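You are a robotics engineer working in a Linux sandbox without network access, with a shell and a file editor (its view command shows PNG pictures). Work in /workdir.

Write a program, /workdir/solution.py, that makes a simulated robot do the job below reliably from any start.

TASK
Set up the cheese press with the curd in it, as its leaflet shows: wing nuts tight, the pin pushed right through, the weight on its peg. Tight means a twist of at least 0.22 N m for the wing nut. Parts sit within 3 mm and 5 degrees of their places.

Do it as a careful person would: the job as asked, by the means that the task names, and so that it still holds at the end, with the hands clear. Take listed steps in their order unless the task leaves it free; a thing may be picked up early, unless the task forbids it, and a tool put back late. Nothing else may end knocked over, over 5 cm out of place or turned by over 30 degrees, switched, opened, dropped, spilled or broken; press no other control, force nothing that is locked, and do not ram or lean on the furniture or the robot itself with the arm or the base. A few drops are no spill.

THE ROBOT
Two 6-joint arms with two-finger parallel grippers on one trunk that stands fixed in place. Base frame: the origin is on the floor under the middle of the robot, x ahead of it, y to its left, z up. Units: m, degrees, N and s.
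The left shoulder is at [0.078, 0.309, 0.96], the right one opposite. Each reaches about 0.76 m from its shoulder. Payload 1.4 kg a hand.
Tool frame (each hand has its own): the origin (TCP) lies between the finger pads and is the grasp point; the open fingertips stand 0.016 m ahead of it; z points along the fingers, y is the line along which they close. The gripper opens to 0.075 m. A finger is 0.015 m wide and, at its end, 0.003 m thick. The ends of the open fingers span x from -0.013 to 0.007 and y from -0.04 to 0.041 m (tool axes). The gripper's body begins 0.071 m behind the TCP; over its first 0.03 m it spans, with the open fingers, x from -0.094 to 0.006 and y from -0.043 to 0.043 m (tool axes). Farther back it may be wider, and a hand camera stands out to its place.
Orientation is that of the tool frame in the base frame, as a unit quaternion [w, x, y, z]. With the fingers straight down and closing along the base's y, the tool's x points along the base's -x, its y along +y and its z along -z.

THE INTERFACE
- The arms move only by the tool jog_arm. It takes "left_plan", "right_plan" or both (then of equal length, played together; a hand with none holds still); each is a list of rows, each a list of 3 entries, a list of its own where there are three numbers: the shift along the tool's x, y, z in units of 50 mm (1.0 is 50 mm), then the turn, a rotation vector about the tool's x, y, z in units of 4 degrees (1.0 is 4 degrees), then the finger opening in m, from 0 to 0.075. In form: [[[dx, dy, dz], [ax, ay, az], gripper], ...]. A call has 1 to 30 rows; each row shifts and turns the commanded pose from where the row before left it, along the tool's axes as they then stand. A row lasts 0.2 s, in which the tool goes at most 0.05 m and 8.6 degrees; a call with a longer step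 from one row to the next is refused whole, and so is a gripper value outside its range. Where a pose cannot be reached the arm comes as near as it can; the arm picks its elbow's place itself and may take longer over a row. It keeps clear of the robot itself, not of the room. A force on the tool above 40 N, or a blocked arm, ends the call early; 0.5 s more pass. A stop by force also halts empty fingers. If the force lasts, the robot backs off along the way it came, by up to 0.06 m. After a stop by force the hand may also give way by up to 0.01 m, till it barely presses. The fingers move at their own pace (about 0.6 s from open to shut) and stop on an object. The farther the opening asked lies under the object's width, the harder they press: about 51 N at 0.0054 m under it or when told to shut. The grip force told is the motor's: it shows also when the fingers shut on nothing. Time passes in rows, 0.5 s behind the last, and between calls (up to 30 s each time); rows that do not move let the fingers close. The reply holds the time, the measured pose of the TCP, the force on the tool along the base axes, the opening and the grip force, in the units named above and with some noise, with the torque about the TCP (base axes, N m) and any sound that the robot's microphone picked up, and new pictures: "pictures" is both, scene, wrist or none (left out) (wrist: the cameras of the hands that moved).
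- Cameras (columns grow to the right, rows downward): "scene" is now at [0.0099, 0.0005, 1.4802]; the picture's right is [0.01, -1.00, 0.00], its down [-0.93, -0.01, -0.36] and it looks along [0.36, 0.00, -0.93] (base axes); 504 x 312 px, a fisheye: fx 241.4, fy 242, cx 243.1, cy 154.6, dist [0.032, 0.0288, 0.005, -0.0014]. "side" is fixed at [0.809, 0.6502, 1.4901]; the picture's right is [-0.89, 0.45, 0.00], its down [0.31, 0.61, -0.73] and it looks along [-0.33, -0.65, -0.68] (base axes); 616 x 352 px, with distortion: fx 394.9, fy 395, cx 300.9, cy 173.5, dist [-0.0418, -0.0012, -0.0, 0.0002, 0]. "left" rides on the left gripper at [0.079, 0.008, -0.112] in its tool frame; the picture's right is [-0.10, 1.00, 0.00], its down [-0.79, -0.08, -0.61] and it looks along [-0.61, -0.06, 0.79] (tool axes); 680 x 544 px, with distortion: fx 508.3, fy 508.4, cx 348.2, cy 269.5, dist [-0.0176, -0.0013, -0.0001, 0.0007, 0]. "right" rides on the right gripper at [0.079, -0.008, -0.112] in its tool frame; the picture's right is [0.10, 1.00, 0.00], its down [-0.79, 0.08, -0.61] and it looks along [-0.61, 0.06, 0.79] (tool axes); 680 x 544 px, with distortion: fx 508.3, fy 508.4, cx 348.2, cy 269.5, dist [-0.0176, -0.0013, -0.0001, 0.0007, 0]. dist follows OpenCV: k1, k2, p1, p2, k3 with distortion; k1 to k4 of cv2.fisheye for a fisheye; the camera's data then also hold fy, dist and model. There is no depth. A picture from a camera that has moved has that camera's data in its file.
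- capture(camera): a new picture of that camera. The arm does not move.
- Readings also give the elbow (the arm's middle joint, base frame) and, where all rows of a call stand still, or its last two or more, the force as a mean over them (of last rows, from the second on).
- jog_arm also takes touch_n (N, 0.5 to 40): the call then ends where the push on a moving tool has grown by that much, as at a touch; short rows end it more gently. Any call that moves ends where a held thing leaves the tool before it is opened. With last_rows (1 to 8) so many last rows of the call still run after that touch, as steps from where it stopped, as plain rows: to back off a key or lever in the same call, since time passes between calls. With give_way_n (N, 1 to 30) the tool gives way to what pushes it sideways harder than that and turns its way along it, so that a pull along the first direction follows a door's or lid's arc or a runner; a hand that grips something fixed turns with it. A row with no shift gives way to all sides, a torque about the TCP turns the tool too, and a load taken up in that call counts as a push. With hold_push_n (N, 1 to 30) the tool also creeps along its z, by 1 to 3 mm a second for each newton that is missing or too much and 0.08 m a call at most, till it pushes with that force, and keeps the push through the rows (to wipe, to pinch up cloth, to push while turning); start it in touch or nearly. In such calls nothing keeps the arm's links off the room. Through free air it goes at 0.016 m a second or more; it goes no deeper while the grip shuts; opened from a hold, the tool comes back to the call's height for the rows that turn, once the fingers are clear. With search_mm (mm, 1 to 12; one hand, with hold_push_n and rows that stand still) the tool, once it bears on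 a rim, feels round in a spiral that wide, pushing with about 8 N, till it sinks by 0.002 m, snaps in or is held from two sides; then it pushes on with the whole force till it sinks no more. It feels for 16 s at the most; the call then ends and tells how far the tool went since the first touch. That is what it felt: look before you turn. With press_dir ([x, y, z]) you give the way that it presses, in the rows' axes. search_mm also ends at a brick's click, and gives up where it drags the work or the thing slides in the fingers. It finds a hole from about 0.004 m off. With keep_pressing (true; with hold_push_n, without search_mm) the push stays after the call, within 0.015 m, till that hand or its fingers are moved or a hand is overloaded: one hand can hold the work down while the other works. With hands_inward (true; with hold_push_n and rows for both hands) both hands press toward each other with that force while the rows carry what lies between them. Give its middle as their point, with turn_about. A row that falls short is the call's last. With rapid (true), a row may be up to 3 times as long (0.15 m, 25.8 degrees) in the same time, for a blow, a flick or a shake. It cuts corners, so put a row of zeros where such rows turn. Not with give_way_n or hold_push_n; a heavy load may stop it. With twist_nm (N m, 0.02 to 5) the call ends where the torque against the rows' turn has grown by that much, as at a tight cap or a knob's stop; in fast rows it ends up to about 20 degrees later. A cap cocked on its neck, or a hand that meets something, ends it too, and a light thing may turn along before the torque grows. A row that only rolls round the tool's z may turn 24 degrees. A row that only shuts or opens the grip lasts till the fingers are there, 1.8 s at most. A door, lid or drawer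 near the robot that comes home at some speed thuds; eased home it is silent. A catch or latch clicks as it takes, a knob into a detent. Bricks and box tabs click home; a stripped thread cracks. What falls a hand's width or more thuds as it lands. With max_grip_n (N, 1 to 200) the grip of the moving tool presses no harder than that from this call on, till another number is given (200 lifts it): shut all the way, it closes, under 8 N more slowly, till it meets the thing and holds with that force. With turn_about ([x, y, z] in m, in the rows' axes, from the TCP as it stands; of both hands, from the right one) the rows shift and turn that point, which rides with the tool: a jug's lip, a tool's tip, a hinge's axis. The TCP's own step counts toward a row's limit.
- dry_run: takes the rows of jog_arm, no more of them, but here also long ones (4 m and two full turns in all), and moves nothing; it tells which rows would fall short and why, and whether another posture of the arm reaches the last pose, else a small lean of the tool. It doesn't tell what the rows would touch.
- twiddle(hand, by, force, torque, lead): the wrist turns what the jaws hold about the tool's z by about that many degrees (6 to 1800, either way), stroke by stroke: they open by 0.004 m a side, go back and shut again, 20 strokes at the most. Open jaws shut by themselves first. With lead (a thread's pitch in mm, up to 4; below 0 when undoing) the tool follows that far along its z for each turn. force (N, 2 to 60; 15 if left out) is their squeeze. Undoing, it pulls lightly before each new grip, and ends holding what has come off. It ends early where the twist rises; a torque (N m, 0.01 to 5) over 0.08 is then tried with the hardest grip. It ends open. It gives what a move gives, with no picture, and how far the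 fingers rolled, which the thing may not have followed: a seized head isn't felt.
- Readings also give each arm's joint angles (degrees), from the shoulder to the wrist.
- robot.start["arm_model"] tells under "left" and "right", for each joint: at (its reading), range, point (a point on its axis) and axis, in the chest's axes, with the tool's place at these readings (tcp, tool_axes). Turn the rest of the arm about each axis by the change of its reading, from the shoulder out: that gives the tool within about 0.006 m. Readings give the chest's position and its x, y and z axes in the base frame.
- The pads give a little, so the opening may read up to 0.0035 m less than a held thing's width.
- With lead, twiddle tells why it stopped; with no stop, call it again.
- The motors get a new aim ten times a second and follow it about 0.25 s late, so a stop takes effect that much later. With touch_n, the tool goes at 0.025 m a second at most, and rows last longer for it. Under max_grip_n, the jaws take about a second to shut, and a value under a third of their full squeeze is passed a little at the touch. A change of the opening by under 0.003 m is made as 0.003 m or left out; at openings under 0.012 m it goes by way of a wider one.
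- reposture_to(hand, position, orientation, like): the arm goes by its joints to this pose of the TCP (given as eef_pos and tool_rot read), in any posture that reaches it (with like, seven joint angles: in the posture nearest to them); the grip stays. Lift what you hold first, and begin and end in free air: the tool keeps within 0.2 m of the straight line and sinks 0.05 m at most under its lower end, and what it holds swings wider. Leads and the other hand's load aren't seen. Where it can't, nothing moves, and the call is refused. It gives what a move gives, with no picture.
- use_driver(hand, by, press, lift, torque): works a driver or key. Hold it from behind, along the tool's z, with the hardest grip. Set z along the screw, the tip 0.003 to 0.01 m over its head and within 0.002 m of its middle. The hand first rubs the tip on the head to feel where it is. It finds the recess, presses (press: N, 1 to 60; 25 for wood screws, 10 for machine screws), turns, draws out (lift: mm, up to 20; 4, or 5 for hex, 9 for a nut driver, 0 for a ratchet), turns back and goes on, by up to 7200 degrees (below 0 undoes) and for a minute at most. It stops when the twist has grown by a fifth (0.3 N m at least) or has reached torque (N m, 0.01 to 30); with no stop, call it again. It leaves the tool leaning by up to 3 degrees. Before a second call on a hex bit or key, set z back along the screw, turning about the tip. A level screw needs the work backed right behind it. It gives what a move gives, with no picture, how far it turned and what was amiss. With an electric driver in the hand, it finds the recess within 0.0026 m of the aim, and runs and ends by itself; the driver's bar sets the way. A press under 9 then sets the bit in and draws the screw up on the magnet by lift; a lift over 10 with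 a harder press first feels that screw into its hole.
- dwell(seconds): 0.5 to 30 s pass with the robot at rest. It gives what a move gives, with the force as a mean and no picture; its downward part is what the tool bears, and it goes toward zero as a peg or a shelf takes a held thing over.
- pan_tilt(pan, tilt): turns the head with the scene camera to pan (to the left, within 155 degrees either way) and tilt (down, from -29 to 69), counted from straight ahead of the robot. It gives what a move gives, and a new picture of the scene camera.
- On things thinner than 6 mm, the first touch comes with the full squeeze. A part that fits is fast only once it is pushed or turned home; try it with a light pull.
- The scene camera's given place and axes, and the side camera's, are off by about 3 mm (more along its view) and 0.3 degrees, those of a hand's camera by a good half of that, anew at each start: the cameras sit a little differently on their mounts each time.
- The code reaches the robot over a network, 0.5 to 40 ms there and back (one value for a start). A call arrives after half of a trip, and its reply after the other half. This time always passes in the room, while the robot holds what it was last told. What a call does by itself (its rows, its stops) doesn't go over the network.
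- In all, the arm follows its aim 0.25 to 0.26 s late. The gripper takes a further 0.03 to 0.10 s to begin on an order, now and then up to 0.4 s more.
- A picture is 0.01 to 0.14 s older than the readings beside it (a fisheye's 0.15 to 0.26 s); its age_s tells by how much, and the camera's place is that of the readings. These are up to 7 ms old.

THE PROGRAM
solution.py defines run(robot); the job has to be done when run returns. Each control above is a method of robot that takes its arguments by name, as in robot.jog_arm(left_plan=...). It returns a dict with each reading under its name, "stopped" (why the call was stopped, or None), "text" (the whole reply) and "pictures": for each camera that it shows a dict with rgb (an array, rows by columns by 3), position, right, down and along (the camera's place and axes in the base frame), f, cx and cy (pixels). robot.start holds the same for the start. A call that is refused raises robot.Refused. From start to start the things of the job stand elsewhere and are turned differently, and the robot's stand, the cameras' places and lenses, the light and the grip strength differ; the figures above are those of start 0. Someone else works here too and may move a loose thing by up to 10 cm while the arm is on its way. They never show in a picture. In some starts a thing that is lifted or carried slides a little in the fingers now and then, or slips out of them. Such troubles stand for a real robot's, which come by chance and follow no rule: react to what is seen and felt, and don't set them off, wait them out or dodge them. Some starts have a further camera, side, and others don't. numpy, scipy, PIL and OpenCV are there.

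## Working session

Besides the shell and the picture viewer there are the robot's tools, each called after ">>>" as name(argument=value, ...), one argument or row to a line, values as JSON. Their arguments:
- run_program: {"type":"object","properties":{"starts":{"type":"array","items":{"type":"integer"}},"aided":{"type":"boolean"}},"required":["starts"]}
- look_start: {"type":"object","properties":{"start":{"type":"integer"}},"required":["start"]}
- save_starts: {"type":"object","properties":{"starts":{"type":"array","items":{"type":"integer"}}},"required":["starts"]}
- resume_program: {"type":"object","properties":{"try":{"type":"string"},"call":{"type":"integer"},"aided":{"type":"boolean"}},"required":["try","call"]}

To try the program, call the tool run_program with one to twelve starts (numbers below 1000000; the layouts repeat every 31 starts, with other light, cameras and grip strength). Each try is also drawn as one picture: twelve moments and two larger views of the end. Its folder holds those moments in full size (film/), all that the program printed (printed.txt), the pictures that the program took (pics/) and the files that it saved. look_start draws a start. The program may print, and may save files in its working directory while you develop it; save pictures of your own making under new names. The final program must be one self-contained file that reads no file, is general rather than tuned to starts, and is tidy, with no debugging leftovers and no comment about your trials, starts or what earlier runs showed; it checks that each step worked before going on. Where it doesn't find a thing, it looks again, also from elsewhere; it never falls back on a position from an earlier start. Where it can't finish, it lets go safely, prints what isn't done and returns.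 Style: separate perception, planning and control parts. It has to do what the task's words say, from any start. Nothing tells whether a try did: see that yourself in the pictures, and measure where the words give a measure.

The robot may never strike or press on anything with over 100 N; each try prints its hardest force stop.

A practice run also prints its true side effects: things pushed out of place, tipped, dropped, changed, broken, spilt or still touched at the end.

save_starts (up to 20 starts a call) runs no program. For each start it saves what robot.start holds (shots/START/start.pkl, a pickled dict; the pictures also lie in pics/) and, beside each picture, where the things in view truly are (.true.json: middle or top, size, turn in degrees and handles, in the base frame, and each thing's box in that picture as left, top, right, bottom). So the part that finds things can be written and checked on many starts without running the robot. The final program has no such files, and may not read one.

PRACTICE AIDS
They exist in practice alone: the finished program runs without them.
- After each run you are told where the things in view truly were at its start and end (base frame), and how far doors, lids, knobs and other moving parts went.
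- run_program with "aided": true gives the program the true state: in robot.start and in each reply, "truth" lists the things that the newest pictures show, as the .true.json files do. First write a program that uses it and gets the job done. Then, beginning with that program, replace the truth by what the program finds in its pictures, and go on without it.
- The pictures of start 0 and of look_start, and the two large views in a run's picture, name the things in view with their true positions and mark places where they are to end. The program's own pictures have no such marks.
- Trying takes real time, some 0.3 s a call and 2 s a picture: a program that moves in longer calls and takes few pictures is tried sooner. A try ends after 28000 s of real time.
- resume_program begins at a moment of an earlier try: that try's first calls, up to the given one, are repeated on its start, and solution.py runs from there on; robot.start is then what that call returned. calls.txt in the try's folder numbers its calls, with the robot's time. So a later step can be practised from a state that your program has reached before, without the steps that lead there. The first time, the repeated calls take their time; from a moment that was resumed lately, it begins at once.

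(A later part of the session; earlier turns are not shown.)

```bash
cd /workdir/tmp; export OMP_NUM_THREADS=1 OPENBLAS_NUM_THREADS=1; sed -i 's/f=getattr(t,.fit.,\[0\])\[0\]/f=1/' sv.py; sed -n '/^class Search/,/def best_of/p' ../src/24_search.py; cat > t5.py <<'E'
from sv import *
tiles = []
for s in (6, 29):
    start, sc, views = found(s); x = next(x for x in truth(s) if KIND[x['name']] == 'pin'); print(s, x, sc.table.near)
    c = np.array(x['centre']); row = []
    for v in views[1:]:
        p = v.lens.project(carry(inverse(v.pose()), c[None]))[0]
        if v.lens.shows(p[None], 0)[0]: row.append(cv2.getRectSubPix(v.rgb, (160, 160), tuple(map(float, p))))
    tiles.append(np.hstack((row + [row[0] * 0] * 6)[:6]))
cv2.imwrite('a.png', np.vstack(tiles)[..., ::-1])
E
python t5.py
```

```text
class Search:
    """Finds things on the table by their colours and edges in a set of views."""

    CELL = 0.006
    LEVELS = np.array([0.005, 0.014, 0.023, 0.031, 0.041, 0.054, 0.075])

    def __init__(self, scene, sheets, cells):
        self.scene, self.sheets = scene, sheets
        self.low, self.cells = cells.min(axis=0) - 0.16, cells
        self.size = tuple(np.round((cells.max(axis=0) + 0.16 - self.low) / self.CELL).astype(int) + 1)
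        self.ground = scene.ground(cells)
        voxels = np.dstack([np.repeat(cells[:, None], len(self.LEVELS), 1), self.ground[:, None] + self.LEVELS])
        self.pixels = [s.view.lens.index(carry(inverse(s.view.pose()), voxels)) for s in sheets]

    def slots(self, places):
        return tuple(np.moveaxis(np.round((places - self.low) / self.CELL).astype(int), -1, 0))

    def evidence(self, stuff):
        """For each cell and level, how well the views agree that this stuff is there."""
        labels = np.array([sheet.labels.ravel()[pixels] for sheet, pixels in zip(self.sheets, self.pixels)])
        volume = np.zeros(self.size + (len(self.LEVELS),), np.float32)
        volume[self.slots(self.cells)] = likeness(stuff)[labels].sum(axis=0) / (np.sum(labels != UNKNOWN, axis=0) + 1)
        return volume

    def guesses(self, kind):
        """Resting poses that fill the evidence and leave little of it round them; some for each rest."""
        shape, poses = SHAPES[kind], []
        volume = self.evidence(shape.stuff)
        strength = cv2.blur(volume.max(axis=2), (2, 2))[self.slots(self.cells)]
        seeds = np.argsort(-strength)[:2500]
        seeds = seeds[strength[seeds] >= min(0.3 * strength.max(), strength.max())]
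        for number, down in enumerate(RESTS[kind]):
            rest, found = resting(kind, down), []
            patterns = [(np.maximum(volume, -0.2), *self.pattern(shape, rest))]
            if kind == "base":
                studs = np.c_[STUDS * MM, np.full(4, 0.031)]
                patterns.append((cv2.dilate(self.evidence("red"), np.ones((2, 2))), studs, np.full(4, 0.25)))
            upright = kind in ROUND and not down[0]
            for yaw in [0] if upright else spaced(0, 2 * np.pi, min(0.5, 0.008 / shape.reach + 0.02)):
                scores = sum(self.gather(filled, seeds, spin(turn(Z * yaw), probes)) @ weights
                             for filled, probes, weights in patterns)
                found += [(scores[i], seeds[i], yaw) for i in np.argsort(-scores)[:60 if upright else 8]]
            kept = []
            for _, cell, yaw in sorted(found, reverse=True)[:400]:
                pose = shift([*self.cells[cell], self.ground[cell]]) @ turn(Z * yaw) @ rest
                near = [other for other in kept if norm(carry(other, shape.middle) - carry(pose, shape.middle)) < 0.025]
                if len(kept) < (3 if number else 6) and len(near) < 2 and all(unlike(kind, pose, o) for o in near):
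                    kept.append(pose)
            poses += kept
        return poses

    def pattern(self, shape, rest):
        """Places inside a resting shape and round it, and how much the evidence at each counts."""
        span = spaced(*both(shape.reach + 0.008), max(0.004, shape.reach / 12))
        probes = grid(span, span, self.LEVELS)
        local = carry(inverse(rest), probes)
        gaps = np.min([s.distance(local) for s in shape.solids if s.stuff == shape.stuff], axis=0)
        if shape.shiny:
            gaps[shape.distance(carry(inverse(rest), probes + 0.014 * Z)) < 0] = 1
        inner, outer = (at_most(probes[pick], 60)[0]
                        for pick in (gaps < MM, (shape.distance(local) > 0.005) & (gaps < 0.012)))
        return np.vstack([inner, outer]), np.repeat([1 / len(inner), -0.6 / len(outer)], [len(inner), len(outer)])

    def gather(self, volume, seeds, probes):
        offsets = np.round(probes[:, :2] / self.CELL).astype(int)
        rows, columns = (at[:, None] + by for at, by in zip(self.slots(self.cells[seeds]), offsets.T))
        levels = np.searchsorted(self.LEVELS, probes[:, 2] - MM)
        return volume[rows.clip(0, self.size[0] - 1), columns.clip(0, self.size[1] - 1), levels]

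    def best_sheets(self, shape, pose, count):
        areas = [s.colour_score(shape, (inverse(s.view.pose()) @ pose)[None], 30)[1] for s in self.sheets]
        return [self.sheets[i] for i in np.argsort(areas)[::-1][:count] if areas[i] > 0]

    def score(self, shape, poses, sheets):
        """How well each pose fits, and what a perfect fit of the first would give."""
        scores, full = np.zeros(len(poses)), 1
        for sheet in sheets:
            part, most = sheet.scores(shape, inverse(sheet.view.pose()) @ poses)
            scores, full = scores + part, full + most
        return scores, full

    def polish(self, kind, pose, rounds):
        shape = SHAPES[kind]
        sheets, middle = self.best_sheets(shape, pose, 5), carry(pose, shape.middle)
        swing, flat = min(16, 0.65 / shape.reach), 0.001 if kind in FLAT else 1
        stretch = pose[:3, :3] * (1 + 9 * np.ptp(shape.bounds, axis=0)) @ pose[:3, :3].T

        def moved(steps):
            turns = steps[..., 3:] - (kind in ROUND) * (steps[..., 3:] @ pose[:3, 2])[..., None] * pose[:3, 2]
            return shift(steps[..., :3] @ stretch) @ turn(turns, middle) @ pose

        spread = spread_of([3, 3, 3 * flat], [swing * flat, swing * flat, swing])
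        return moved(climb(lambda steps, _: self.score(shape, moved(steps), sheets)[0], spread, self.scene.rng, rounds))

    def likelihood(self, kind, pose):
        """Parts mostly stand upright, and none floats."""
        corners = carry(pose, SHAPES[kind].corners)
        gap = np.min(corners[:, 2] - self.scene.ground(corners[:, :2]))
        upright = -spin(pose @ symmetries(kind), RESTS[kind][0])[:, 2].min()
        posture = np.interp(upright, [-0.8, -0.4, 0.4, 0.8], [0.7, 0.88, 0.88, 1])
        return posture * np.interp(abs(gap), [0.004, 0.015], [1, 0.6])

    def laid_flat(self, kind, pose):
        """The same place, but in the nearest rest on what is under it."""
        shape = SHAPES[kind]
        downs = np.vstack([spin(pose @ symmetries(kind), unit(down)) for down in RESTS[kind]])
        middle = carry(pose, shape.middle)
        level = turn(align(downs[np.argmin(downs[:, 2])], -Z), middle) @ pose
        corners = carry(level, shape.corners)
        return shift(Z * (self.scene.ground(middle[None, :2])[0] - corners[:, 2].min())) @ level

    def rough_fit(self, kind, pose):
        (score,), full = self.score(SHAPES[kind], pose[None], self.sheets)
        return score / (full + 500) * self.likelihood(kind, pose)

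    def fitted(self, kind, pose, spread):
        """A thing fitted to the edges near a pose, and how well it fits, from nought to about one."""
        thing = Thing(kind, pose, spread)
        views = [sheet.view for sheet in self.best_sheets(thing.shape, pose, 6)]
        adjust(views, [thing], [thing.error], reaches=(6, 3))
        edges = support(matches_of(views, [thing], self.scene.things, 3)) * self.likelihood(kind, thing.pose())
        return thing, 0.7 * edges + 0.3 * self.rough_fit(kind, thing.pose())

    def best_of(self, kind, poses):
6 {'name': 'pivot pin', 'centre': [0.385, -0.212, 0.748], 'size': [0.018, 0.055, 0.016], 'yaw': -3.0, 'tilt': 0, 'foot_top_z': [0.74, 0.756], 'box': [274, 274, 291, 279]} 0.326
29 {'name': 'pivot pin', 'centre': [0.391, -0.316, 0.753], 'size': [0.018, 0.055, 0.016], 'yaw': -124.0, 'tilt': 11, 'foot_top_z': [0.74, 0.766], 'box': [360, 221, 373, 235]} 0.3340000000000001
```

View /workdir/tmp/a.png

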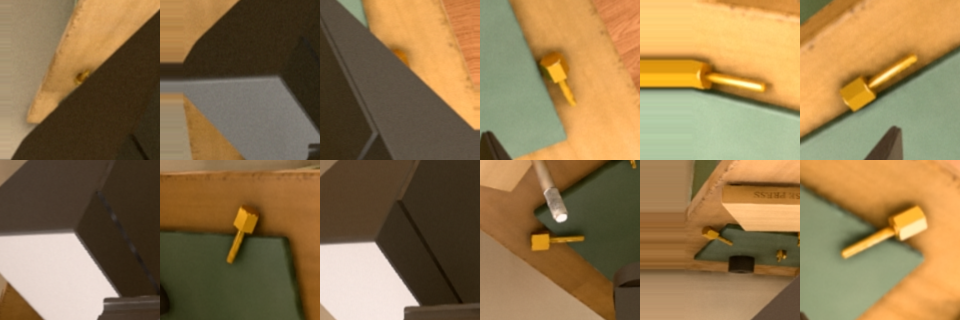

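```bash
cd /workdir/tmp; export OMP_NUM_THREADS=1 OPENBLAS_NUM_THREADS=1; sed -n '1,/^class Search/p' ../src/24_search.py | head -150; cat > t5.py <<'E'
from sv import *
tiles = []
for s in (6, 29):
    start, sc, views = found(s); x = next(x for x in truth(s) if KIND[x['name']] == 'pin')
    c = np.array(x['centre']); row = []; sc.things = [t for t in sc.things if t.kind not in ('pin', 'nut')]
    sheets = sc.sheets(views[1:]); S = Search(sc, sheets, sc.cells(Search.CELL)); sh = SHAPES['pin']
    print(s, [(int(norm(carry(g, sh.middle) - c) / MM), round(S.rough_fit('pin', g), 2)) for g in S.guesses('pin')])
    t, f = S.find('pin'); print(f, norm(t.middle() - c) / MM)
    ev = S.evidence('brass').max(axis=2)[::-1, ::-1]; tiles.append(cv2.resize(np.uint8(np.clip(ev, 0, 1) * 255), (900, 450), interpolation=0))
cv2.imwrite('a.png', np.vstack(tiles))
E
python t5.py
```

```text
def climb(score, spread, rng, rounds=7, count=80):
    """The best step near nought, by drawing steps from a cloud that follows the better ones."""
    mean, cloud = np.zeros(len(spread)), np.diag(np.square(spread))
    for _ in range(rounds):
        steps = mean + rng.normal(size=(count, len(mean))) @ np.linalg.cholesky(cloud).T
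        steps[0] = mean
        best = steps[np.argsort(-score(steps, mean))[:count // 8]]
        cloud, mean = 0.35 * cloud + 0.65 * (best - mean).T @ (best - mean) / len(best), best.mean(axis=0)
    return mean


def at_most(rows, count):
    """Every so many of the rows, and for how many each stands."""
    picked = np.linspace(0, len(rows) - 1, min(count, len(rows))).astype(int)
    return rows[picked], len(rows) / max(len(picked), 1)


def likeness(stuff):
    """How much each label speaks for a stuff."""
    akin = {"pale": {"brass": 0.2, "wood": -0.5}, "brass": {"pale": 0, "dark": 0, "red": -0.3},
            "red": {"dark": -0.2}, "grey": {"dark": -0.2}, "green": {"dark": 0}}.get(stuff, {})
    return np.float32([1 if other == stuff else akin.get(other, -0.8) for other in TINTS] + [0, 0])


class Sheet:
    """What is not yet explained in a view: its pixels' stuffs and the run of its edges."""

    def __init__(self, view, wood, floor=None):
        self.view, self.labels = view, view.labels(wood)
        if floor is not None:
            inside = np.zeros(self.labels.shape, np.uint8)
            inside.ravel()[view.lens.index(carry(inverse(view.pose()), floor))] = 1
            inside[[0, -1]] = inside[:, [0, -1]] = 0
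            self.labels[cv2.morphologyEx(inside, cv2.MORPH_CLOSE, np.ones((25, 25), np.uint8)) == 0] = UNKNOWN
        slopes = view.slopes.astype(np.float32)
        runs = slopes[..., 1:] / (slopes[..., :1] + 0.03 ** 2) * (self.labels != UNKNOWN)[..., None]
        self.runs = (127 * cv2.GaussianBlur(runs, (0, 0), 1.3)).astype(np.int8)

    def explain(self, thing):
        """Blots a thing out; what may lie on a flat one is kept."""
        covered = self.view.covered([(thing.shape, thing.pose(self.view.postures))], 2)
        if thing.kind in FLAT:
            shares = np.bincount(self.labels[covered], minlength=UNKNOWN + 1)
            covered &= ((shares > 0.12 * shares[:UNKNOWN].sum()) | (likeness(thing.shape.stuff) >= 0))[self.labels]
        self.runs[covered], self.labels[covered] = 0, UNKNOWN

    def colour_score(self, shape, poses, count=100):
        """Pixels for and against the shape's stuff under it, for poses in the camera's axes; and their sum."""
        eye = inverse(poses[0])[:3, 3]
        shown = np.sum((eye - shape.tinted[:, 0]) * shape.tinted[:, 1], axis=1) > 0
        if shape.shiny:
            shown &= spin(self.view.pose() @ poses[0], shape.tinted[:, 1])[:, 2] > 0.2
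        skin, share = at_most(shape.tinted[shown], count)
        points = carry(poses, skin[:, 0])
        areas = np.maximum(-np.sum(points * spin(poses, skin[:, 1]), axis=-1), 0) / np.maximum(points[..., 2], 0.05) ** 3
        areas *= share * (1.5 * shape.step * self.view.lens.focal[0]) ** 2
        labels = self.labels.ravel()[self.view.lens.index(points)]
        return np.sum(areas * likeness(shape.stuff)[labels], axis=1), np.sum(areas[0] * (labels[0] != UNKNOWN))

    def scores(self, shape, poses, count=120):
        """The same with its edges as well; its stuff just outside of its rim speaks against it."""
        line, lens = Outline(shape, np.eye(4), inverse(poses[0])[:3, 3]), self.view.lens
        rows, share = at_most(np.c_[line.points, line.tangents, line.out, line.trust], count)
        along = np.subtract(*lens.project(carry(poses[0], np.array([rows[:, :3] + rows[:, 3:6] * shape.step,
                                                                    rows[:, :3]])))) @ [1, 1j]
        weights = 6 * share * rows[:, 9] * np.abs(along)
        across = -np.exp(2j * np.angle(along))
        index = lens.index(carry(poses, rows[:, :3]))
        runs, known = self.runs.reshape(-1, 2)[index], self.labels.ravel()[index] != UNKNOWN
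        fits = ((runs[..., 0] * across.real + runs[..., 1] * across.imag) / 127 - 0.1) * known
        colour, area = self.colour_score(shape, poses)
        outside = (rows[:, :3] + 0.005 * rows[:, 6:9])[norm(rows[:, 6:9]) > 0]
        eye = np.broadcast_to(inverse(poses[0])[:3, 3], outside.shape)
        outside = outside[~shape.crossed(eye, 2 * (outside - eye), 0.003)]
        spilt = self.labels.ravel()[lens.index(carry(poses, outside))] == STUFFS.index(shape.stuff)
        colour = colour - 0.7 * area * spilt.sum(axis=1) / (len(outside) + 1)
        for point, stuff in shape.marks:
            spots = self.labels.ravel()[lens.index(carry(poses, point + grid(*[both(1.5 * MM)] * 2, [0])))]
            colour += area / len(shape.marks) * np.mean((spots == STUFFS.index(stuff)) - 0.3 * (spots < UNKNOWN), 1)
        return colour + fits @ weights, area + 0.5 * weights @ known[0]


FREE, LEVEL = spread_of(4, 8), spread_of([5, 5, 0.05], [0.02, 0.02, 5])
LOCATED = spread_of([3, 3, 1.2], [1.5, 1.5, 4])


class Search:
6 [(166, np.float64(0.06)), (133, np.float64(-0.17)), (172, np.float64(-0.04)), (8, np.float64(0.18)), (160, np.float64(-0.11)), (22, np.float64(0.19)), (148, np.float64(-0.06)), (163, np.float64(-0.01)), (25, np.float64(0.17))]
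0.556664179553999 2.311795606131184
29 [(122, np.float64(-0.09)), (145, np.float64(0.17)), (136, np.float64(-0.05)), (136, np.float64(-0.03)), (117, np.float64(-0.28)), (5, np.float64(0.04)), (130, np.float64(-0.15)), (126, np.float64(-0.14)), (20, np.float64(-0.21))]
0.5597785529249542 3.0731929387046826
```

View /workdir/tmp/a.png

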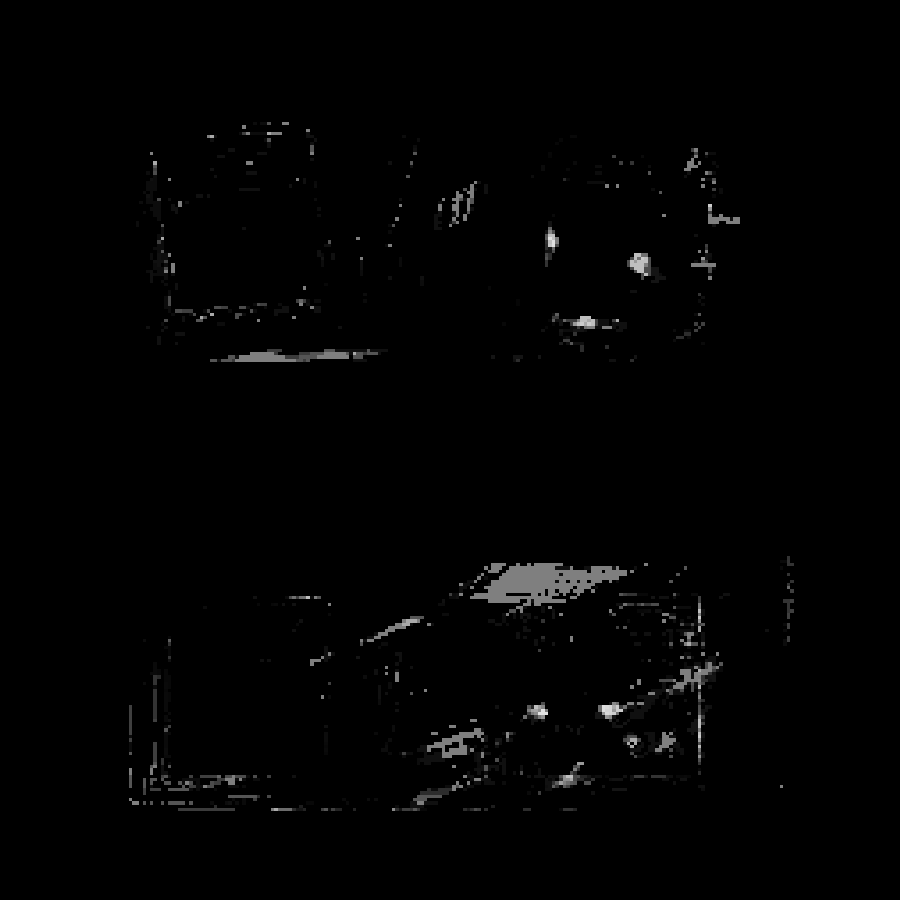

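```bash
cd /workdir; export OMP_NUM_THREADS=1 OPENBLAS_NUM_THREADS=1; cat > tmp/e8.py <<'E'
import sys; sys.path.insert(0, '/workdir/dev')
from ed import *
sub('26', '''        for kinds, shown in ((["base"], views + [head_view]), (list(COUNTS), views)):
            self.search(self.sheets(shown), kinds, self.cells(Search.CELL))
''', '''        for kinds, shown, least in ((["base"], views + [head_view], 0.3), (COUNTS, views, 0.5), (COUNTS, views, 0.3)):
            self.search(shown, kinds, least)
''')
sub('26', "self.search(self.sheets(views), list(COUNTS), self.cells(Search.CELL))", "self.search(views, COUNTS, 0.3)")
sub('26', '''    def search(self, sheets, kinds, cells):
        """Adds what is still missing of these kinds, as far as it shows."""
        search = Search(self, sheets, cells)
        for least in (0.5, 0.3):''', '''    def search(self, views, kinds, poorest):
        """Adds what is still missing of these kinds, as far as it shows; the clear finds come first."""
        sheets = self.sheets(views)
        search = Search(self, sheets, self.cells(Search.CELL))
        for least in (0.5, poorest):''')
sub('52', "least, step, found = min(0.008, self.gaps(pose, things) - 0.5 * MM), 0.01, []", "least, step, found = np.clip(self.gaps(pose, things) - 0.5 * MM, -0.003, 0.012), 0.01, []")
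sub('52', "free = (self.gaps(poses, things) > least) &", "free = (self.gaps(poses, things) > (least if count > 1 else least - 0.002)) &")
sub('52', "skew=0, exact=True):", "skew=0, exact=True, lean=180):")
sub('52', '''The hand may come from any side of that
    line. A skewed pinch comes turned about the part's length, and rolls the part straight."""''', '''The hand may come from any side of that
    line, up to a lean from the part's z. A skewed pinch comes turned about the part's length, and rolls
    the part more or less straight."""''')
sub('52', "        axes = np.array([np.c_[np.cross(y, z)", "        ways, self.skew = ways[angle_between(ways, -Z) < (lean + 1) * DEG], abs(skew)\n        axes = np.array([np.c_[np.cross(y, z)")
sub('52', '''    return [Pinch((LEVER_PEG, 0, 31), rotation(Z * yaw * DEG) @ X, 8, 6, cost + abs(yaw) / 40, exact=False)
            for yaw in (0, -30, 30, -60, 60, 90)]''', '''    return [Pinch((LEVER_PEG, 0, 31), rotation(Z * yaw * DEG) @ X, 8, bite, cost + abs(yaw) / 40 + extra, exact=False, lean=lean)
            for yaw in (0, -30, 30, -60, 60, 90) for bite, extra, lean in ((6, 0, 90), (3, 0.5, 30), (0.5, 1, 60))]''')
sub('52', '''"dish": [Pinch((0, 48.7, 13), Y, 3, 6, margin=6), *skewed(''', '''"dish": [Pinch((0, 48.7, 13), Y, 3, 6, margin=6), Pinch((0, 48.5, 15), Y, 3, 4, 1.5, 7),
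             *skewed(''')
sub('52', "for x in (-70, -100)] + peg_pinches(4)\n", "for x in (-70, -100)]\n    + [Pinch((x, 0, 20), Y, 14, 4, 4 + abs(x) / 100, 6, exact=False) for x in (-100, -60, 0, 70)]\n    + peg_pinches(4) + [Pinch((LEVER_PEG, 0, z), X, 8, 2, 6, 6, exact=False) for z in (37, 40)]\n")
sub('52', "Pinch((0, 0, -9.5), Z, 55, 3, 4, 7, exact=False)]", "Pinch((0, 0, -9.5), Z, 55, 3, 4, 7, exact=False)]\n    + [Pinch((0, 0, z), X, 6, 4, 3, 7, exact=False) for z in (-14, -29)]")
cut('52', "        pose = turn(align(closing", "        thing.shape = squashed", '''        roll = align(closing, Y * np.sign(closing[1])) * (0.7 if pinch.skew else 1)
        pose = turn(roll, carry(pose, pinch.point)) @ pose
        pose = shift(-Y * carry(pose, pinch.point)[1]) @ pose
        thing.assume(pose, spread_of([2.5, 1, 2.5], [1.5 + pinch.skew / 3, 5, 2]), self.hand, inverse(pose)[:3, 3])
''')
sub('52', '"curd": 4.8, "pin": 18,', '"curd": 4.8, "lever": 40, "pin": 18,')
sub('80', '''        probes = hand_probes(WIDE_OPEN)
        if self.nearby(arm, probes):
            self.park(arm)
''', '''        probes = hand_probes(WIDE_OPEN)
        if self.space(arm).room(arm.joints()[None], probes)[0] < 0.02:
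            self.park(arm)
''')
sub('dev/fake.py', "            assert len(rows)<=30\n", "            assert len(rows)<=30\n")
sub('dev/dry.py', "G['BURDEN'].clear()", "G['BURDEN'].clear(); ex = G['Arm'].exerting; G['Arm'].exerting = lambda a, q, f, *r: ex(a, q, f, *r) * (np.linalg.norm(f) < 4)")
E
python tmp/e8.py; ./build.sh dev/harness.py dev/x_cache.py; cd tmp; (python q3.py 6 & python q3.py 29; wait); cd ..; tmp/two.sh dev/dry.py 2>&1 | cut -c1-200;  ./build.sh dev/harness.py dev/x_run.py; (tmp/two.sh dev/dry.py /workdir/tmp/j/base_start@/ck.pkl | uniq | cut -c1-160 > tmp/dry_all.txt; echo done >> tmp/dry_all.txt) > /dev/null 2>&1 &
```

```text
6 cpu 31 221 | 
29 cpu 42 221 | 
[ 432.16 -141.55] -70.0 near 306.0 [427. 405.] --- 0: t 37 cpu 2 done 0
[413.9 -32.6] -95.0 near 326.0 [419. 410.] --- 1: t 69 cpu 5 done 0
[406.9  75.5] 10.0 near 253.0 [334. 452.] --- 2: t 34 cpu 2 done 0
[442.6 137.9] 6.0 near 294.0 [313. 461.] --- 3: t 62 cpu 11 done 0
[391.4   9.3] -134.0 near 249.0 [462. 401.] --- 4: t 97 cpu 13 done 0
[415.2 -48. ] -90.0 near 298.0 [419. 407.] --- 5: t 34 cpu 2 done 0
[471.7 126.1] 0.0 near 326.0 [336. 495.] --- 6: t 69 cpu 11 done 0
[ 448.1 -171.4] 17.0 near 294.0 [284. 460.] --- 7: t 37 cpu 8 done 0
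[416.6  28.2] -119.0 near 298.0 [447. 435.] --- 8: t 59 cpu 7 done 0
[ 478.6 -110. ] -30.0 near 326.0 [399. 492.] --- 9: t 60 cpu 10 done 0
[396.8  78.9] -103.0 near 302.0 [376. 424.] --- 11: t 37 cpu 3 done 0
[ 440.8 -127. ] 2.0 near 294.0 [307. 466.] --- 12: t 125 cpu 13 done 0
[445.09  85.66] -1.0 near 298.0 [336. 487.] --- 14: t 36 cpu 6 done 0
[396.1  73.9] -136.0 near 249.0 [446. 398.] --- 15: t 33 cpu 2 done 0
[384.1 -33.7] 83.0 near 298.0 [340. 434.] --- 16: t 35 cpu 2 done 0
[ 443.6 -218.8] 42.0 near 298.0 [292. 437.] --- 18: t 57 cpu 6 done 0
[434.8  49.3] -123.0 near 298.0 [464. 455.] --- 19: t 64 cpu 11 done 0
[416.6 -76.4] -92.0 near 342.0 [439. 394.] --- 20: t 34 cpu 2 done 0
[405.9  81.5] 12.0 near 249.0 [332. 447.] --- 21: t 33 cpu 2 done 0
[ 407.6 -190.7] -91.0 near 249.0 [419. 351.] --- 26: t 31 cpu 2 done 0
[ 385.7 -120.7] 134.0 near 246.0 [423. 360.] --- 27: t 95 cpu 10 done 0
[404.  -14.8] 110.0 near 298.0 [422. 420.] --- 28: t 65 cpu 5 done 0
[407.5 -64.1] -94.0 near 334.0 [428. 390.] --- 29: t 184 cpu 16 done 0
[402.5 -81.8] 106.0 near 302.0 [390. 423.] --- 30: t 70 cpu 5 done 0
```

```bash
cd /workdir; for i in $(seq 57); do tail -1 tmp/dry_all.txt | grep -q '^done' && break; sleep 10; done; sed 's/ -> stage//; s/plan //; s/While fitting//' tmp/dry_all.txt | tr '\n' ';' | sed 's/done \([0-9]*\);/done \1\n/g'
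```

```text
bridge right pinch 8 cost 7.7 tilt 15;lever right pinch 16 cost 10.4 tilt 30;pin right pinch 3 cost 20.4 tilt 14;level right pinch 1 cost 0.9 with gap 0.9;--- 0: t 1197 cpu 34 done 13
dish left pinch 3 cost 9.4 tilt 29;bridge right pinch 8 cost 12.0 tilt 31;nut right pinch 5 cost 13.4 tilt 1;pin right pinch 3 cost 37.8 tilt 30;pin left pinch 3 cost 20.5 tilt 30;level right pinch 1 cost 0.7 with gap 0.7;--- 1: t 1451 cpu 57 done 13
lever right pinch 27 cost 12.7 tilt 31;level left pinch 7 cost 2.0 with gap 2.0;--- 2: t 1250 cpu 20 done 13
dish left pinch 3 cost 9.5 tilt 29;nut right pinch 5 cost 9.8 tilt 0;lever right pinch 16 cost 11.5 tilt 32;level left pinch 12 cost 2.3 with gap 2.3;--- 3: t 1306 cpu 32 done 13
pin right pinch 5 cost 15.4 tilt 0;level right pinch 0 cost 1.0 with gap 1.0;--- 4: t 1255 cpu 31 done 13
dish left pinch 3 cost 9.4 tilt 14;lever right pinch 16 cost 11.9 tilt 30;pin right pinch 3 cost 18.4 tilt 15;!!  the pin: the right arm finds no free way.;pin right pinch 2 cost 17.5 tilt 15;level right pinch 1 cost 0.7 with gap 0.7;--- 5: t 1339 cpu 48 done 13
dish left pinch 3 cost 9.3 tilt 26;nut right pinch 3 cost 10.3 tilt 3;nut right pinch 5 cost 10.5 tilt 0;lever right pinch 11 cost 12.8 tilt 30;pin right pinch 3 cost 19.2 tilt 15;level left pinch 12 cost 2.3 with gap 3.1;--- 6: t 1399 cpu 45 done 13
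follower left pinch 0 cost 3.3 tilt 0;!!  the nut: no hand can take the nut.;--- 7: t 486 cpu 51 done 7
dish left pinch 3 cost 9.4 tilt 14;bridge right pinch 8 cost 8.4 tilt 15;nut right pinch 3 cost 12.1 tilt 30;lever right pinch 11 cost 14.6 tilt 15;level right pinch 0 cost 1.1 with gap 1.1;--- 8: t 1459 cpu 36 done 13
dish left pinch 2 cost 9.9 tilt 15;lever right pinch 16 cost 12.8 tilt 33;pin right pinch 3 cost 16.3 tilt 0;!!  the pin: the left arm finds no free way.;--- 9: t 1221 cpu 35 done 11
dish left pinch 3 cost 9.1 tilt 19;bridge right pinch 5 cost 7.4 tilt 30;nut right pinch 5 cost 12.7 tilt 0;pin right pinch 5 cost 22.4 tilt 13;level right pinch 1 cost 1.2 with gap 1.2;--- 11: t 1404 cpu 43 done 13
bridge right pinch 5 cost 8.8 tilt 30;pin right pinch 4 cost 14.8 tilt 0;level left pinch 8 cost 3.5 with gap 3.5;--- 12: t 1332 cpu 27 done 13
dish left pinch 2 cost 8.1 tilt 15;bridge right pinch 5 cost 7.4 tilt 0;nut right pinch 5 cost 10.4 tilt 0;lever right pinch 20 cost 13.9 tilt 45;pin right pinch 3 cost 16.2 tilt 1;level left pinch 8 cost 3.1 with gap 3.1;weight right pinch 0 cost 5.1 tilt 0;--- 14: t 1377 cpu 48 done 13
pin right pinch 2 cost 15.6 tilt 1;level right pinch 0 cost 1.2 with gap 1.2;--- 15: t 1280 cpu 27 done 13
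dish left pinch 1 cost 8.3 tilt 15;lever right pinch 16 cost 11.4 tilt 34;level left pinch 1 cost 0.8 with gap 0.8;--- 16: t 1391 cpu 26 done 13
dish right pinch 4 cost 12.6 tilt 35;lever right pinch 17 cost 12.6 tilt 45;level left pinch 2 cost 2.5 with gap 2.5;--- 18: t 1286 cpu 22 done 13
nut right pinch 5 cost 12.3 tilt 0;lever right pinch 16 cost 10.8 tilt 32;pin right pinch 2 cost 19.1 tilt 15;level right pinch 0 cost 1.1 with gap 1.1;--- 19: t 1535 cpu 39 done 13
!!  the plunger: the right arm finds no free way.;--- 20: t 979 cpu 20 done 9
!!  the lever: no hand can take the lever.;--- 21: t 1103 cpu 85 done 10
!!  the nut: no hand can take the nut.;--- 26: t 454 cpu 52 done 7
lever right pinch 16 cost 10.3 tilt 25;level left pinch 19 cost 3.1 with gap 3.1;--- 27: t 1268 cpu 22 done 13
!!  the nut: no hand can take the nut.;--- 28: t 476 cpu 38 done 7
dish left pinch 2 cost 9.4 tilt 19;!!  the nut: no hand can take the nut.;--- 29: t 607 cpu 45 done 7
!!  the nut: no hand can take the nut.;--- 30: t 472 cpu 36 done 7
done;
```

```bash
cd /workdir; export OMP_NUM_THREADS=1 OPENBLAS_NUM_THREADS=1; cat > tmp/t6.py <<'E'
import sys; sys.path[:0] = ['/workdir/dev', '/workdir/tmp']
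from pair import *
import sv
for arg in sys.argv[1:]:
    s, kind = arg.split(':'); s = int(s)
    job, _, _ = undump(f'/workdir/tmp/j/base_start{s}/fail.pkl'); sc = job.scene; post = job.hands.parked(); seat = next(x for x in job.seats if not x.thing)
    goal = goal_of(seat, sc.all(seat.host)[0].pose())
    print(s, [(x['centre'], x['yaw'], x['tilt']) for x in sv.truth(s) if sv.KIND[x['name']] == kind])
    for t in sc.all(kind):
        P = t.pose(); print(s, kind, t.middle() / MM, 'radial', norm(t.middle()[:2] - [(.06, .3), (.06, -.3)]).min() // MM, 'up in part', P[2, :3].round(2).tolist(), 'x', P[:3, 0].round(2).tolist(), 'near', [(o.kind, int(d / MM)) for o in sc.things if o is not t and (d := o.shape.distance(carry(inverse(o.pose()) @ P, t.shape.points)).min()) < 0.06])
        M = Mover(sc, post, t); st = M.staging(); out = []
        for i, p in enumerate(PINCHES[kind]):
            rows = p.clear_of(SHAPES[kind])
            for h in HANDS:
                c = pick_costs(Space(sc, h, post, [t], sc.things), P @ M.turns, p.takes[rows], p.opening).min(axis=1, initial=np.inf)
                if c.min(initial=np.inf) < np.inf: out.append(f'{i}{h[0]} {c.min():.0f}/{(c + M.placing(h, p, st, rows)).min():.0f}')
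        print('    ', *out, sep=' | ')
E
python tmp/t6.py 7:nut 26:nut 28:nut > tmp/o1.txt & python tmp/t6.py 29:nut 30:nut 21:lever; wait; cat tmp/o1.txt
```

```text
29 [([0.504, -0.258, 0.752], -107.0, 25), ([0.506, -0.381, 0.759], -90.0, 0)]
29 nut [ 504.28 -382.41  756.72] radial 451.0 up in part [0.03, 0.02, 1.0] x [-0.02, -1.0, 0.03] near [('board', -2)]
     | 3r 0/5 | 5r 2/6
29 nut [ 502.52 -259.51  748.13] radial 444.0 up in part [0.43, 0.14, 0.89] x [-0.27, -0.86, 0.43] near [('board', -2), ('base', 34)]
    
30 [([0.516, -0.257, 0.752], 93.0, 44), ([0.501, -0.324, 0.759], -82.0, 0)]
30 nut [ 501.28 -323.9   758.88] radial 441.0 up in part [0.0, 0.0, 1.0] x [0.15, -0.99, 0.0] near [('board', 0), ('nut', 34)]
     | 0r 2/4 | 1r 2/5 | 2r 2/5 | 3r 0/4 | 5r 0/3
30 nut [ 517.65 -258.79  749.43] radial 459.0 up in part [0.72, 0.03, 0.7] x [0.06, -0.7, 0.72] near [('board', -2), ('base', 34), ('nut', 29)]
    
21 [([0.632, -0.255, 0.747], -97.0, 90)]
21 lever [ 631.15 -255.58  746.97] radial 572.0 up in part [-0.0, -1.0, 0.0] x [-0.11, -0.99, -0.0] near [('board', 15)]
     | 33r 4/inf | 34r 4/inf
7 [([0.476, -0.287, 0.749], -38.0, 0), ([0.476, -0.41, 0.759], -102.0, 0)]
7 nut [ 473.84 -411.16  758.89] radial 428.0 up in part [0.0, 0.0, 1.0] x [-0.21, -0.98, 0.0] near [('board', 0)]
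     | 0r 2/4 | 1r 2/5 | 2r 2/5 | 3r 0/4 | 5r 0/3
7 nut [ 474.11 -287.88  748.87] radial 414.0 up in part [0.0, -0.0, 1.0] x [0.79, -0.61, 0.0] near [('board', 0), ('base', 38), ('dish', 56)]
    
26 [([0.423, -0.371, 0.748], -171.0, 90), ([0.41, -0.471, 0.759], 87.0, 0)]
26 nut [ 408.92 -470.34  758.89] radial 388.0 up in part [0.0, 0.0, 1.0] x [-0.05, -1.0, 0.0] near [('board', 0), ('pin', 41)]
     | 0r 2/4 | 1r 2/5 | 2r 2/5 | 3r 0/4 | 5r 0/3
26 nut [ 422.42 -370.35  747.89] radial 369.0 up in part [0.28, -0.96, 0.06] x [0.95, 0.15, 0.28] near [('board', 11), ('base', 17)]
    
28 [([0.433, -0.216, 0.759], 179.0, 0), ([0.46, -0.316, 0.759], -88.0, 0)]
28 nut [ 433.93 -214.46  751.11] radial 383.0 up in part [0.01, 0.01, 1.0] x [1.0, -0.02, 0.01] near [('board', -4), ('base', 38), ('pin', 43)]
    
28 nut [ 461.29 -314.31  758.91] radial 401.0 up in part [0.0, 0.0, 1.0] x [0.03, -1.0, 0.0] near [('board', 0), ('weight', 52)]
     | 0r 2/4 | 1r 2/5 | 2r 2/5 | 3r 0/4 | 5r 0/3
```

```bash
cd /workdir; export OMP_NUM_THREADS=1 OPENBLAS_NUM_THREADS=1; cat > tmp/e9.py <<'E'
import sys; sys.path.insert(0, '/workdir/dev')
from ed import *
cut('52', "    room = space.room(joints[:, 0], hand_probes(gap))", "    tilt = angle_between(stations", '''    room = space.room(joints[:, 0], hand_probes(gap))
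    room[room > GRAZE] = np.minimum(room[room > GRAZE], space.room(joints[room > GRAZE, 1], hand_probes(gap)))
''')
sub('52', "np.where(room > 3 * MM, np.interp(room / MM, [3, 7, 15], [5, 2, 0]), np.inf))", "np.interp(room, [GRAZE, 0.003, 0.007, 0.015], [20, 5, 2, 0], left=np.inf))")
sub('52', "BACK = 0.045\n", "BACK = 0.045\nGRAZE = -0.005\n")
sub('52', "       Pinch((0, 0, 8), Y, 17, 3, 2.5, 5)],", "       *[Pinch((x, 0, 8), Y, 17, 3, 2.5 + abs(x), 5, exact=not x) for x in (0, 3)],\n       Pinch((16, 0, 14), Y, 3.4, 3, 5, 6, exact=False)],")
sub('52', "(0.5, 1, 60))]", "(0.5, 1, 60), (-1.5, 2, 45))]")
E
python tmp/e9.py; ./build.sh dev/harness.py dev/x_run.py; python tmp/t6.py 7:nut 26:nut 28:nut > tmp/o1.txt & python tmp/t6.py 29:nut 30:nut 21:lever | cut -c1-120; wait; cat tmp/o1.txt | cut -c1-120
```

```text
29 [([0.504, -0.258, 0.752], -107.0, 25), ([0.506, -0.381, 0.759], -90.0, 0)]
29 nut [ 504.28 -382.41  756.72] radial 451.0 up in part [0.03, 0.02, 1.0] x [-0.02, -1.0, 0.03] near [('board', -2)]
     | 0r 12/15 | 1r 13/16 | 2r 11/15 | 3r 0/5 | 5r 2/6 | 6r 2/9 | 7r 0/6
29 nut [ 502.52 -259.51  748.13] radial 444.0 up in part [0.43, 0.14, 0.89] x [-0.27, -0.86, 0.43] near [('board', -2), 
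     | 0r 17/22 | 2r 14/19 | 5r 8/13 | 6r 8/16 | 7r 0/5
30 [([0.516, -0.257, 0.752], 93.0, 44), ([0.501, -0.324, 0.759], -82.0, 0)]
30 nut [ 501.28 -323.9   758.88] radial 441.0 up in part [0.0, 0.0, 1.0] x [0.15, -0.99, 0.0] near [('board', 0), ('nut'
     | 0r 2/4 | 1r 2/5 | 2r 2/5 | 3r 0/4 | 5r 0/3 | 6r 0/6 | 7r 0/5
30 nut [ 517.65 -258.79  749.43] radial 459.0 up in part [0.72, 0.03, 0.7] x [0.06, -0.7, 0.72] near [('board', -2), ('b
     | 0r 15/19 | 5r 6/10 | 6r 6/13 | 7r 0/6
21 [([0.632, -0.255, 0.747], -97.0, 90)]
21 lever [ 631.15 -255.58  746.97] radial 572.0 up in part [-0.0, -1.0, 0.0] x [-0.11, -0.99, -0.0] near [('board', 15)]
     | 39r 4/inf | 40r 4/inf
7 [([0.476, -0.287, 0.749], -38.0, 0), ([0.476, -0.41, 0.759], -102.0, 0)]
7 nut [ 473.84 -411.16  758.89] radial 428.0 up in part [0.0, 0.0, 1.0] x [-0.21, -0.98, 0.0] near [('board', 0)]
     | 0r 2/4 | 1r 2/5 | 2r 2/5 | 3r 0/4 | 5r 0/3 | 6r 0/6 | 7r 0/5
7 nut [ 474.11 -287.88  748.87] radial 414.0 up in part [0.0, -0.0, 1.0] x [0.79, -0.61, 0.0] near [('board', 0), ('base
     | 7r 1/6
26 [([0.423, -0.371, 0.748], -171.0, 90), ([0.41, -0.471, 0.759], 87.0, 0)]
26 nut [ 408.92 -470.34  758.89] radial 388.0 up in part [0.0, 0.0, 1.0] x [-0.05, -1.0, 0.0] near [('board', 0), ('pin'
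     | 0r 2/4 | 1r 2/5 | 2r 2/5 | 3r 0/4 | 5r 0/3 | 6r 0/6 | 7r 0/5
26 nut [ 422.42 -370.35  747.89] radial 369.0 up in part [0.28, -0.96, 0.06] x [0.95, 0.15, 0.28] near [('board', 11), (
     | 4r 11/15
28 [([0.433, -0.216, 0.759], 179.0, 0), ([0.46, -0.316, 0.759], -88.0, 0)]
28 nut [ 433.93 -214.46  751.11] radial 383.0 up in part [0.01, 0.01, 1.0] x [1.0, -0.02, 0.01] near [('board', -4), ('b
     | 3r 15/20 | 7r 1/6
28 nut [ 461.29 -314.31  758.91] radial 401.0 up in part [0.0, 0.0, 1.0] x [0.03, -1.0, 0.0] near [('board', 0), ('weigh
     | 0r 2/4 | 1r 2/5 | 2r 2/5 | 3r 0/4 | 5r 0/3 | 6r 0/6 | 7r 0/5
```

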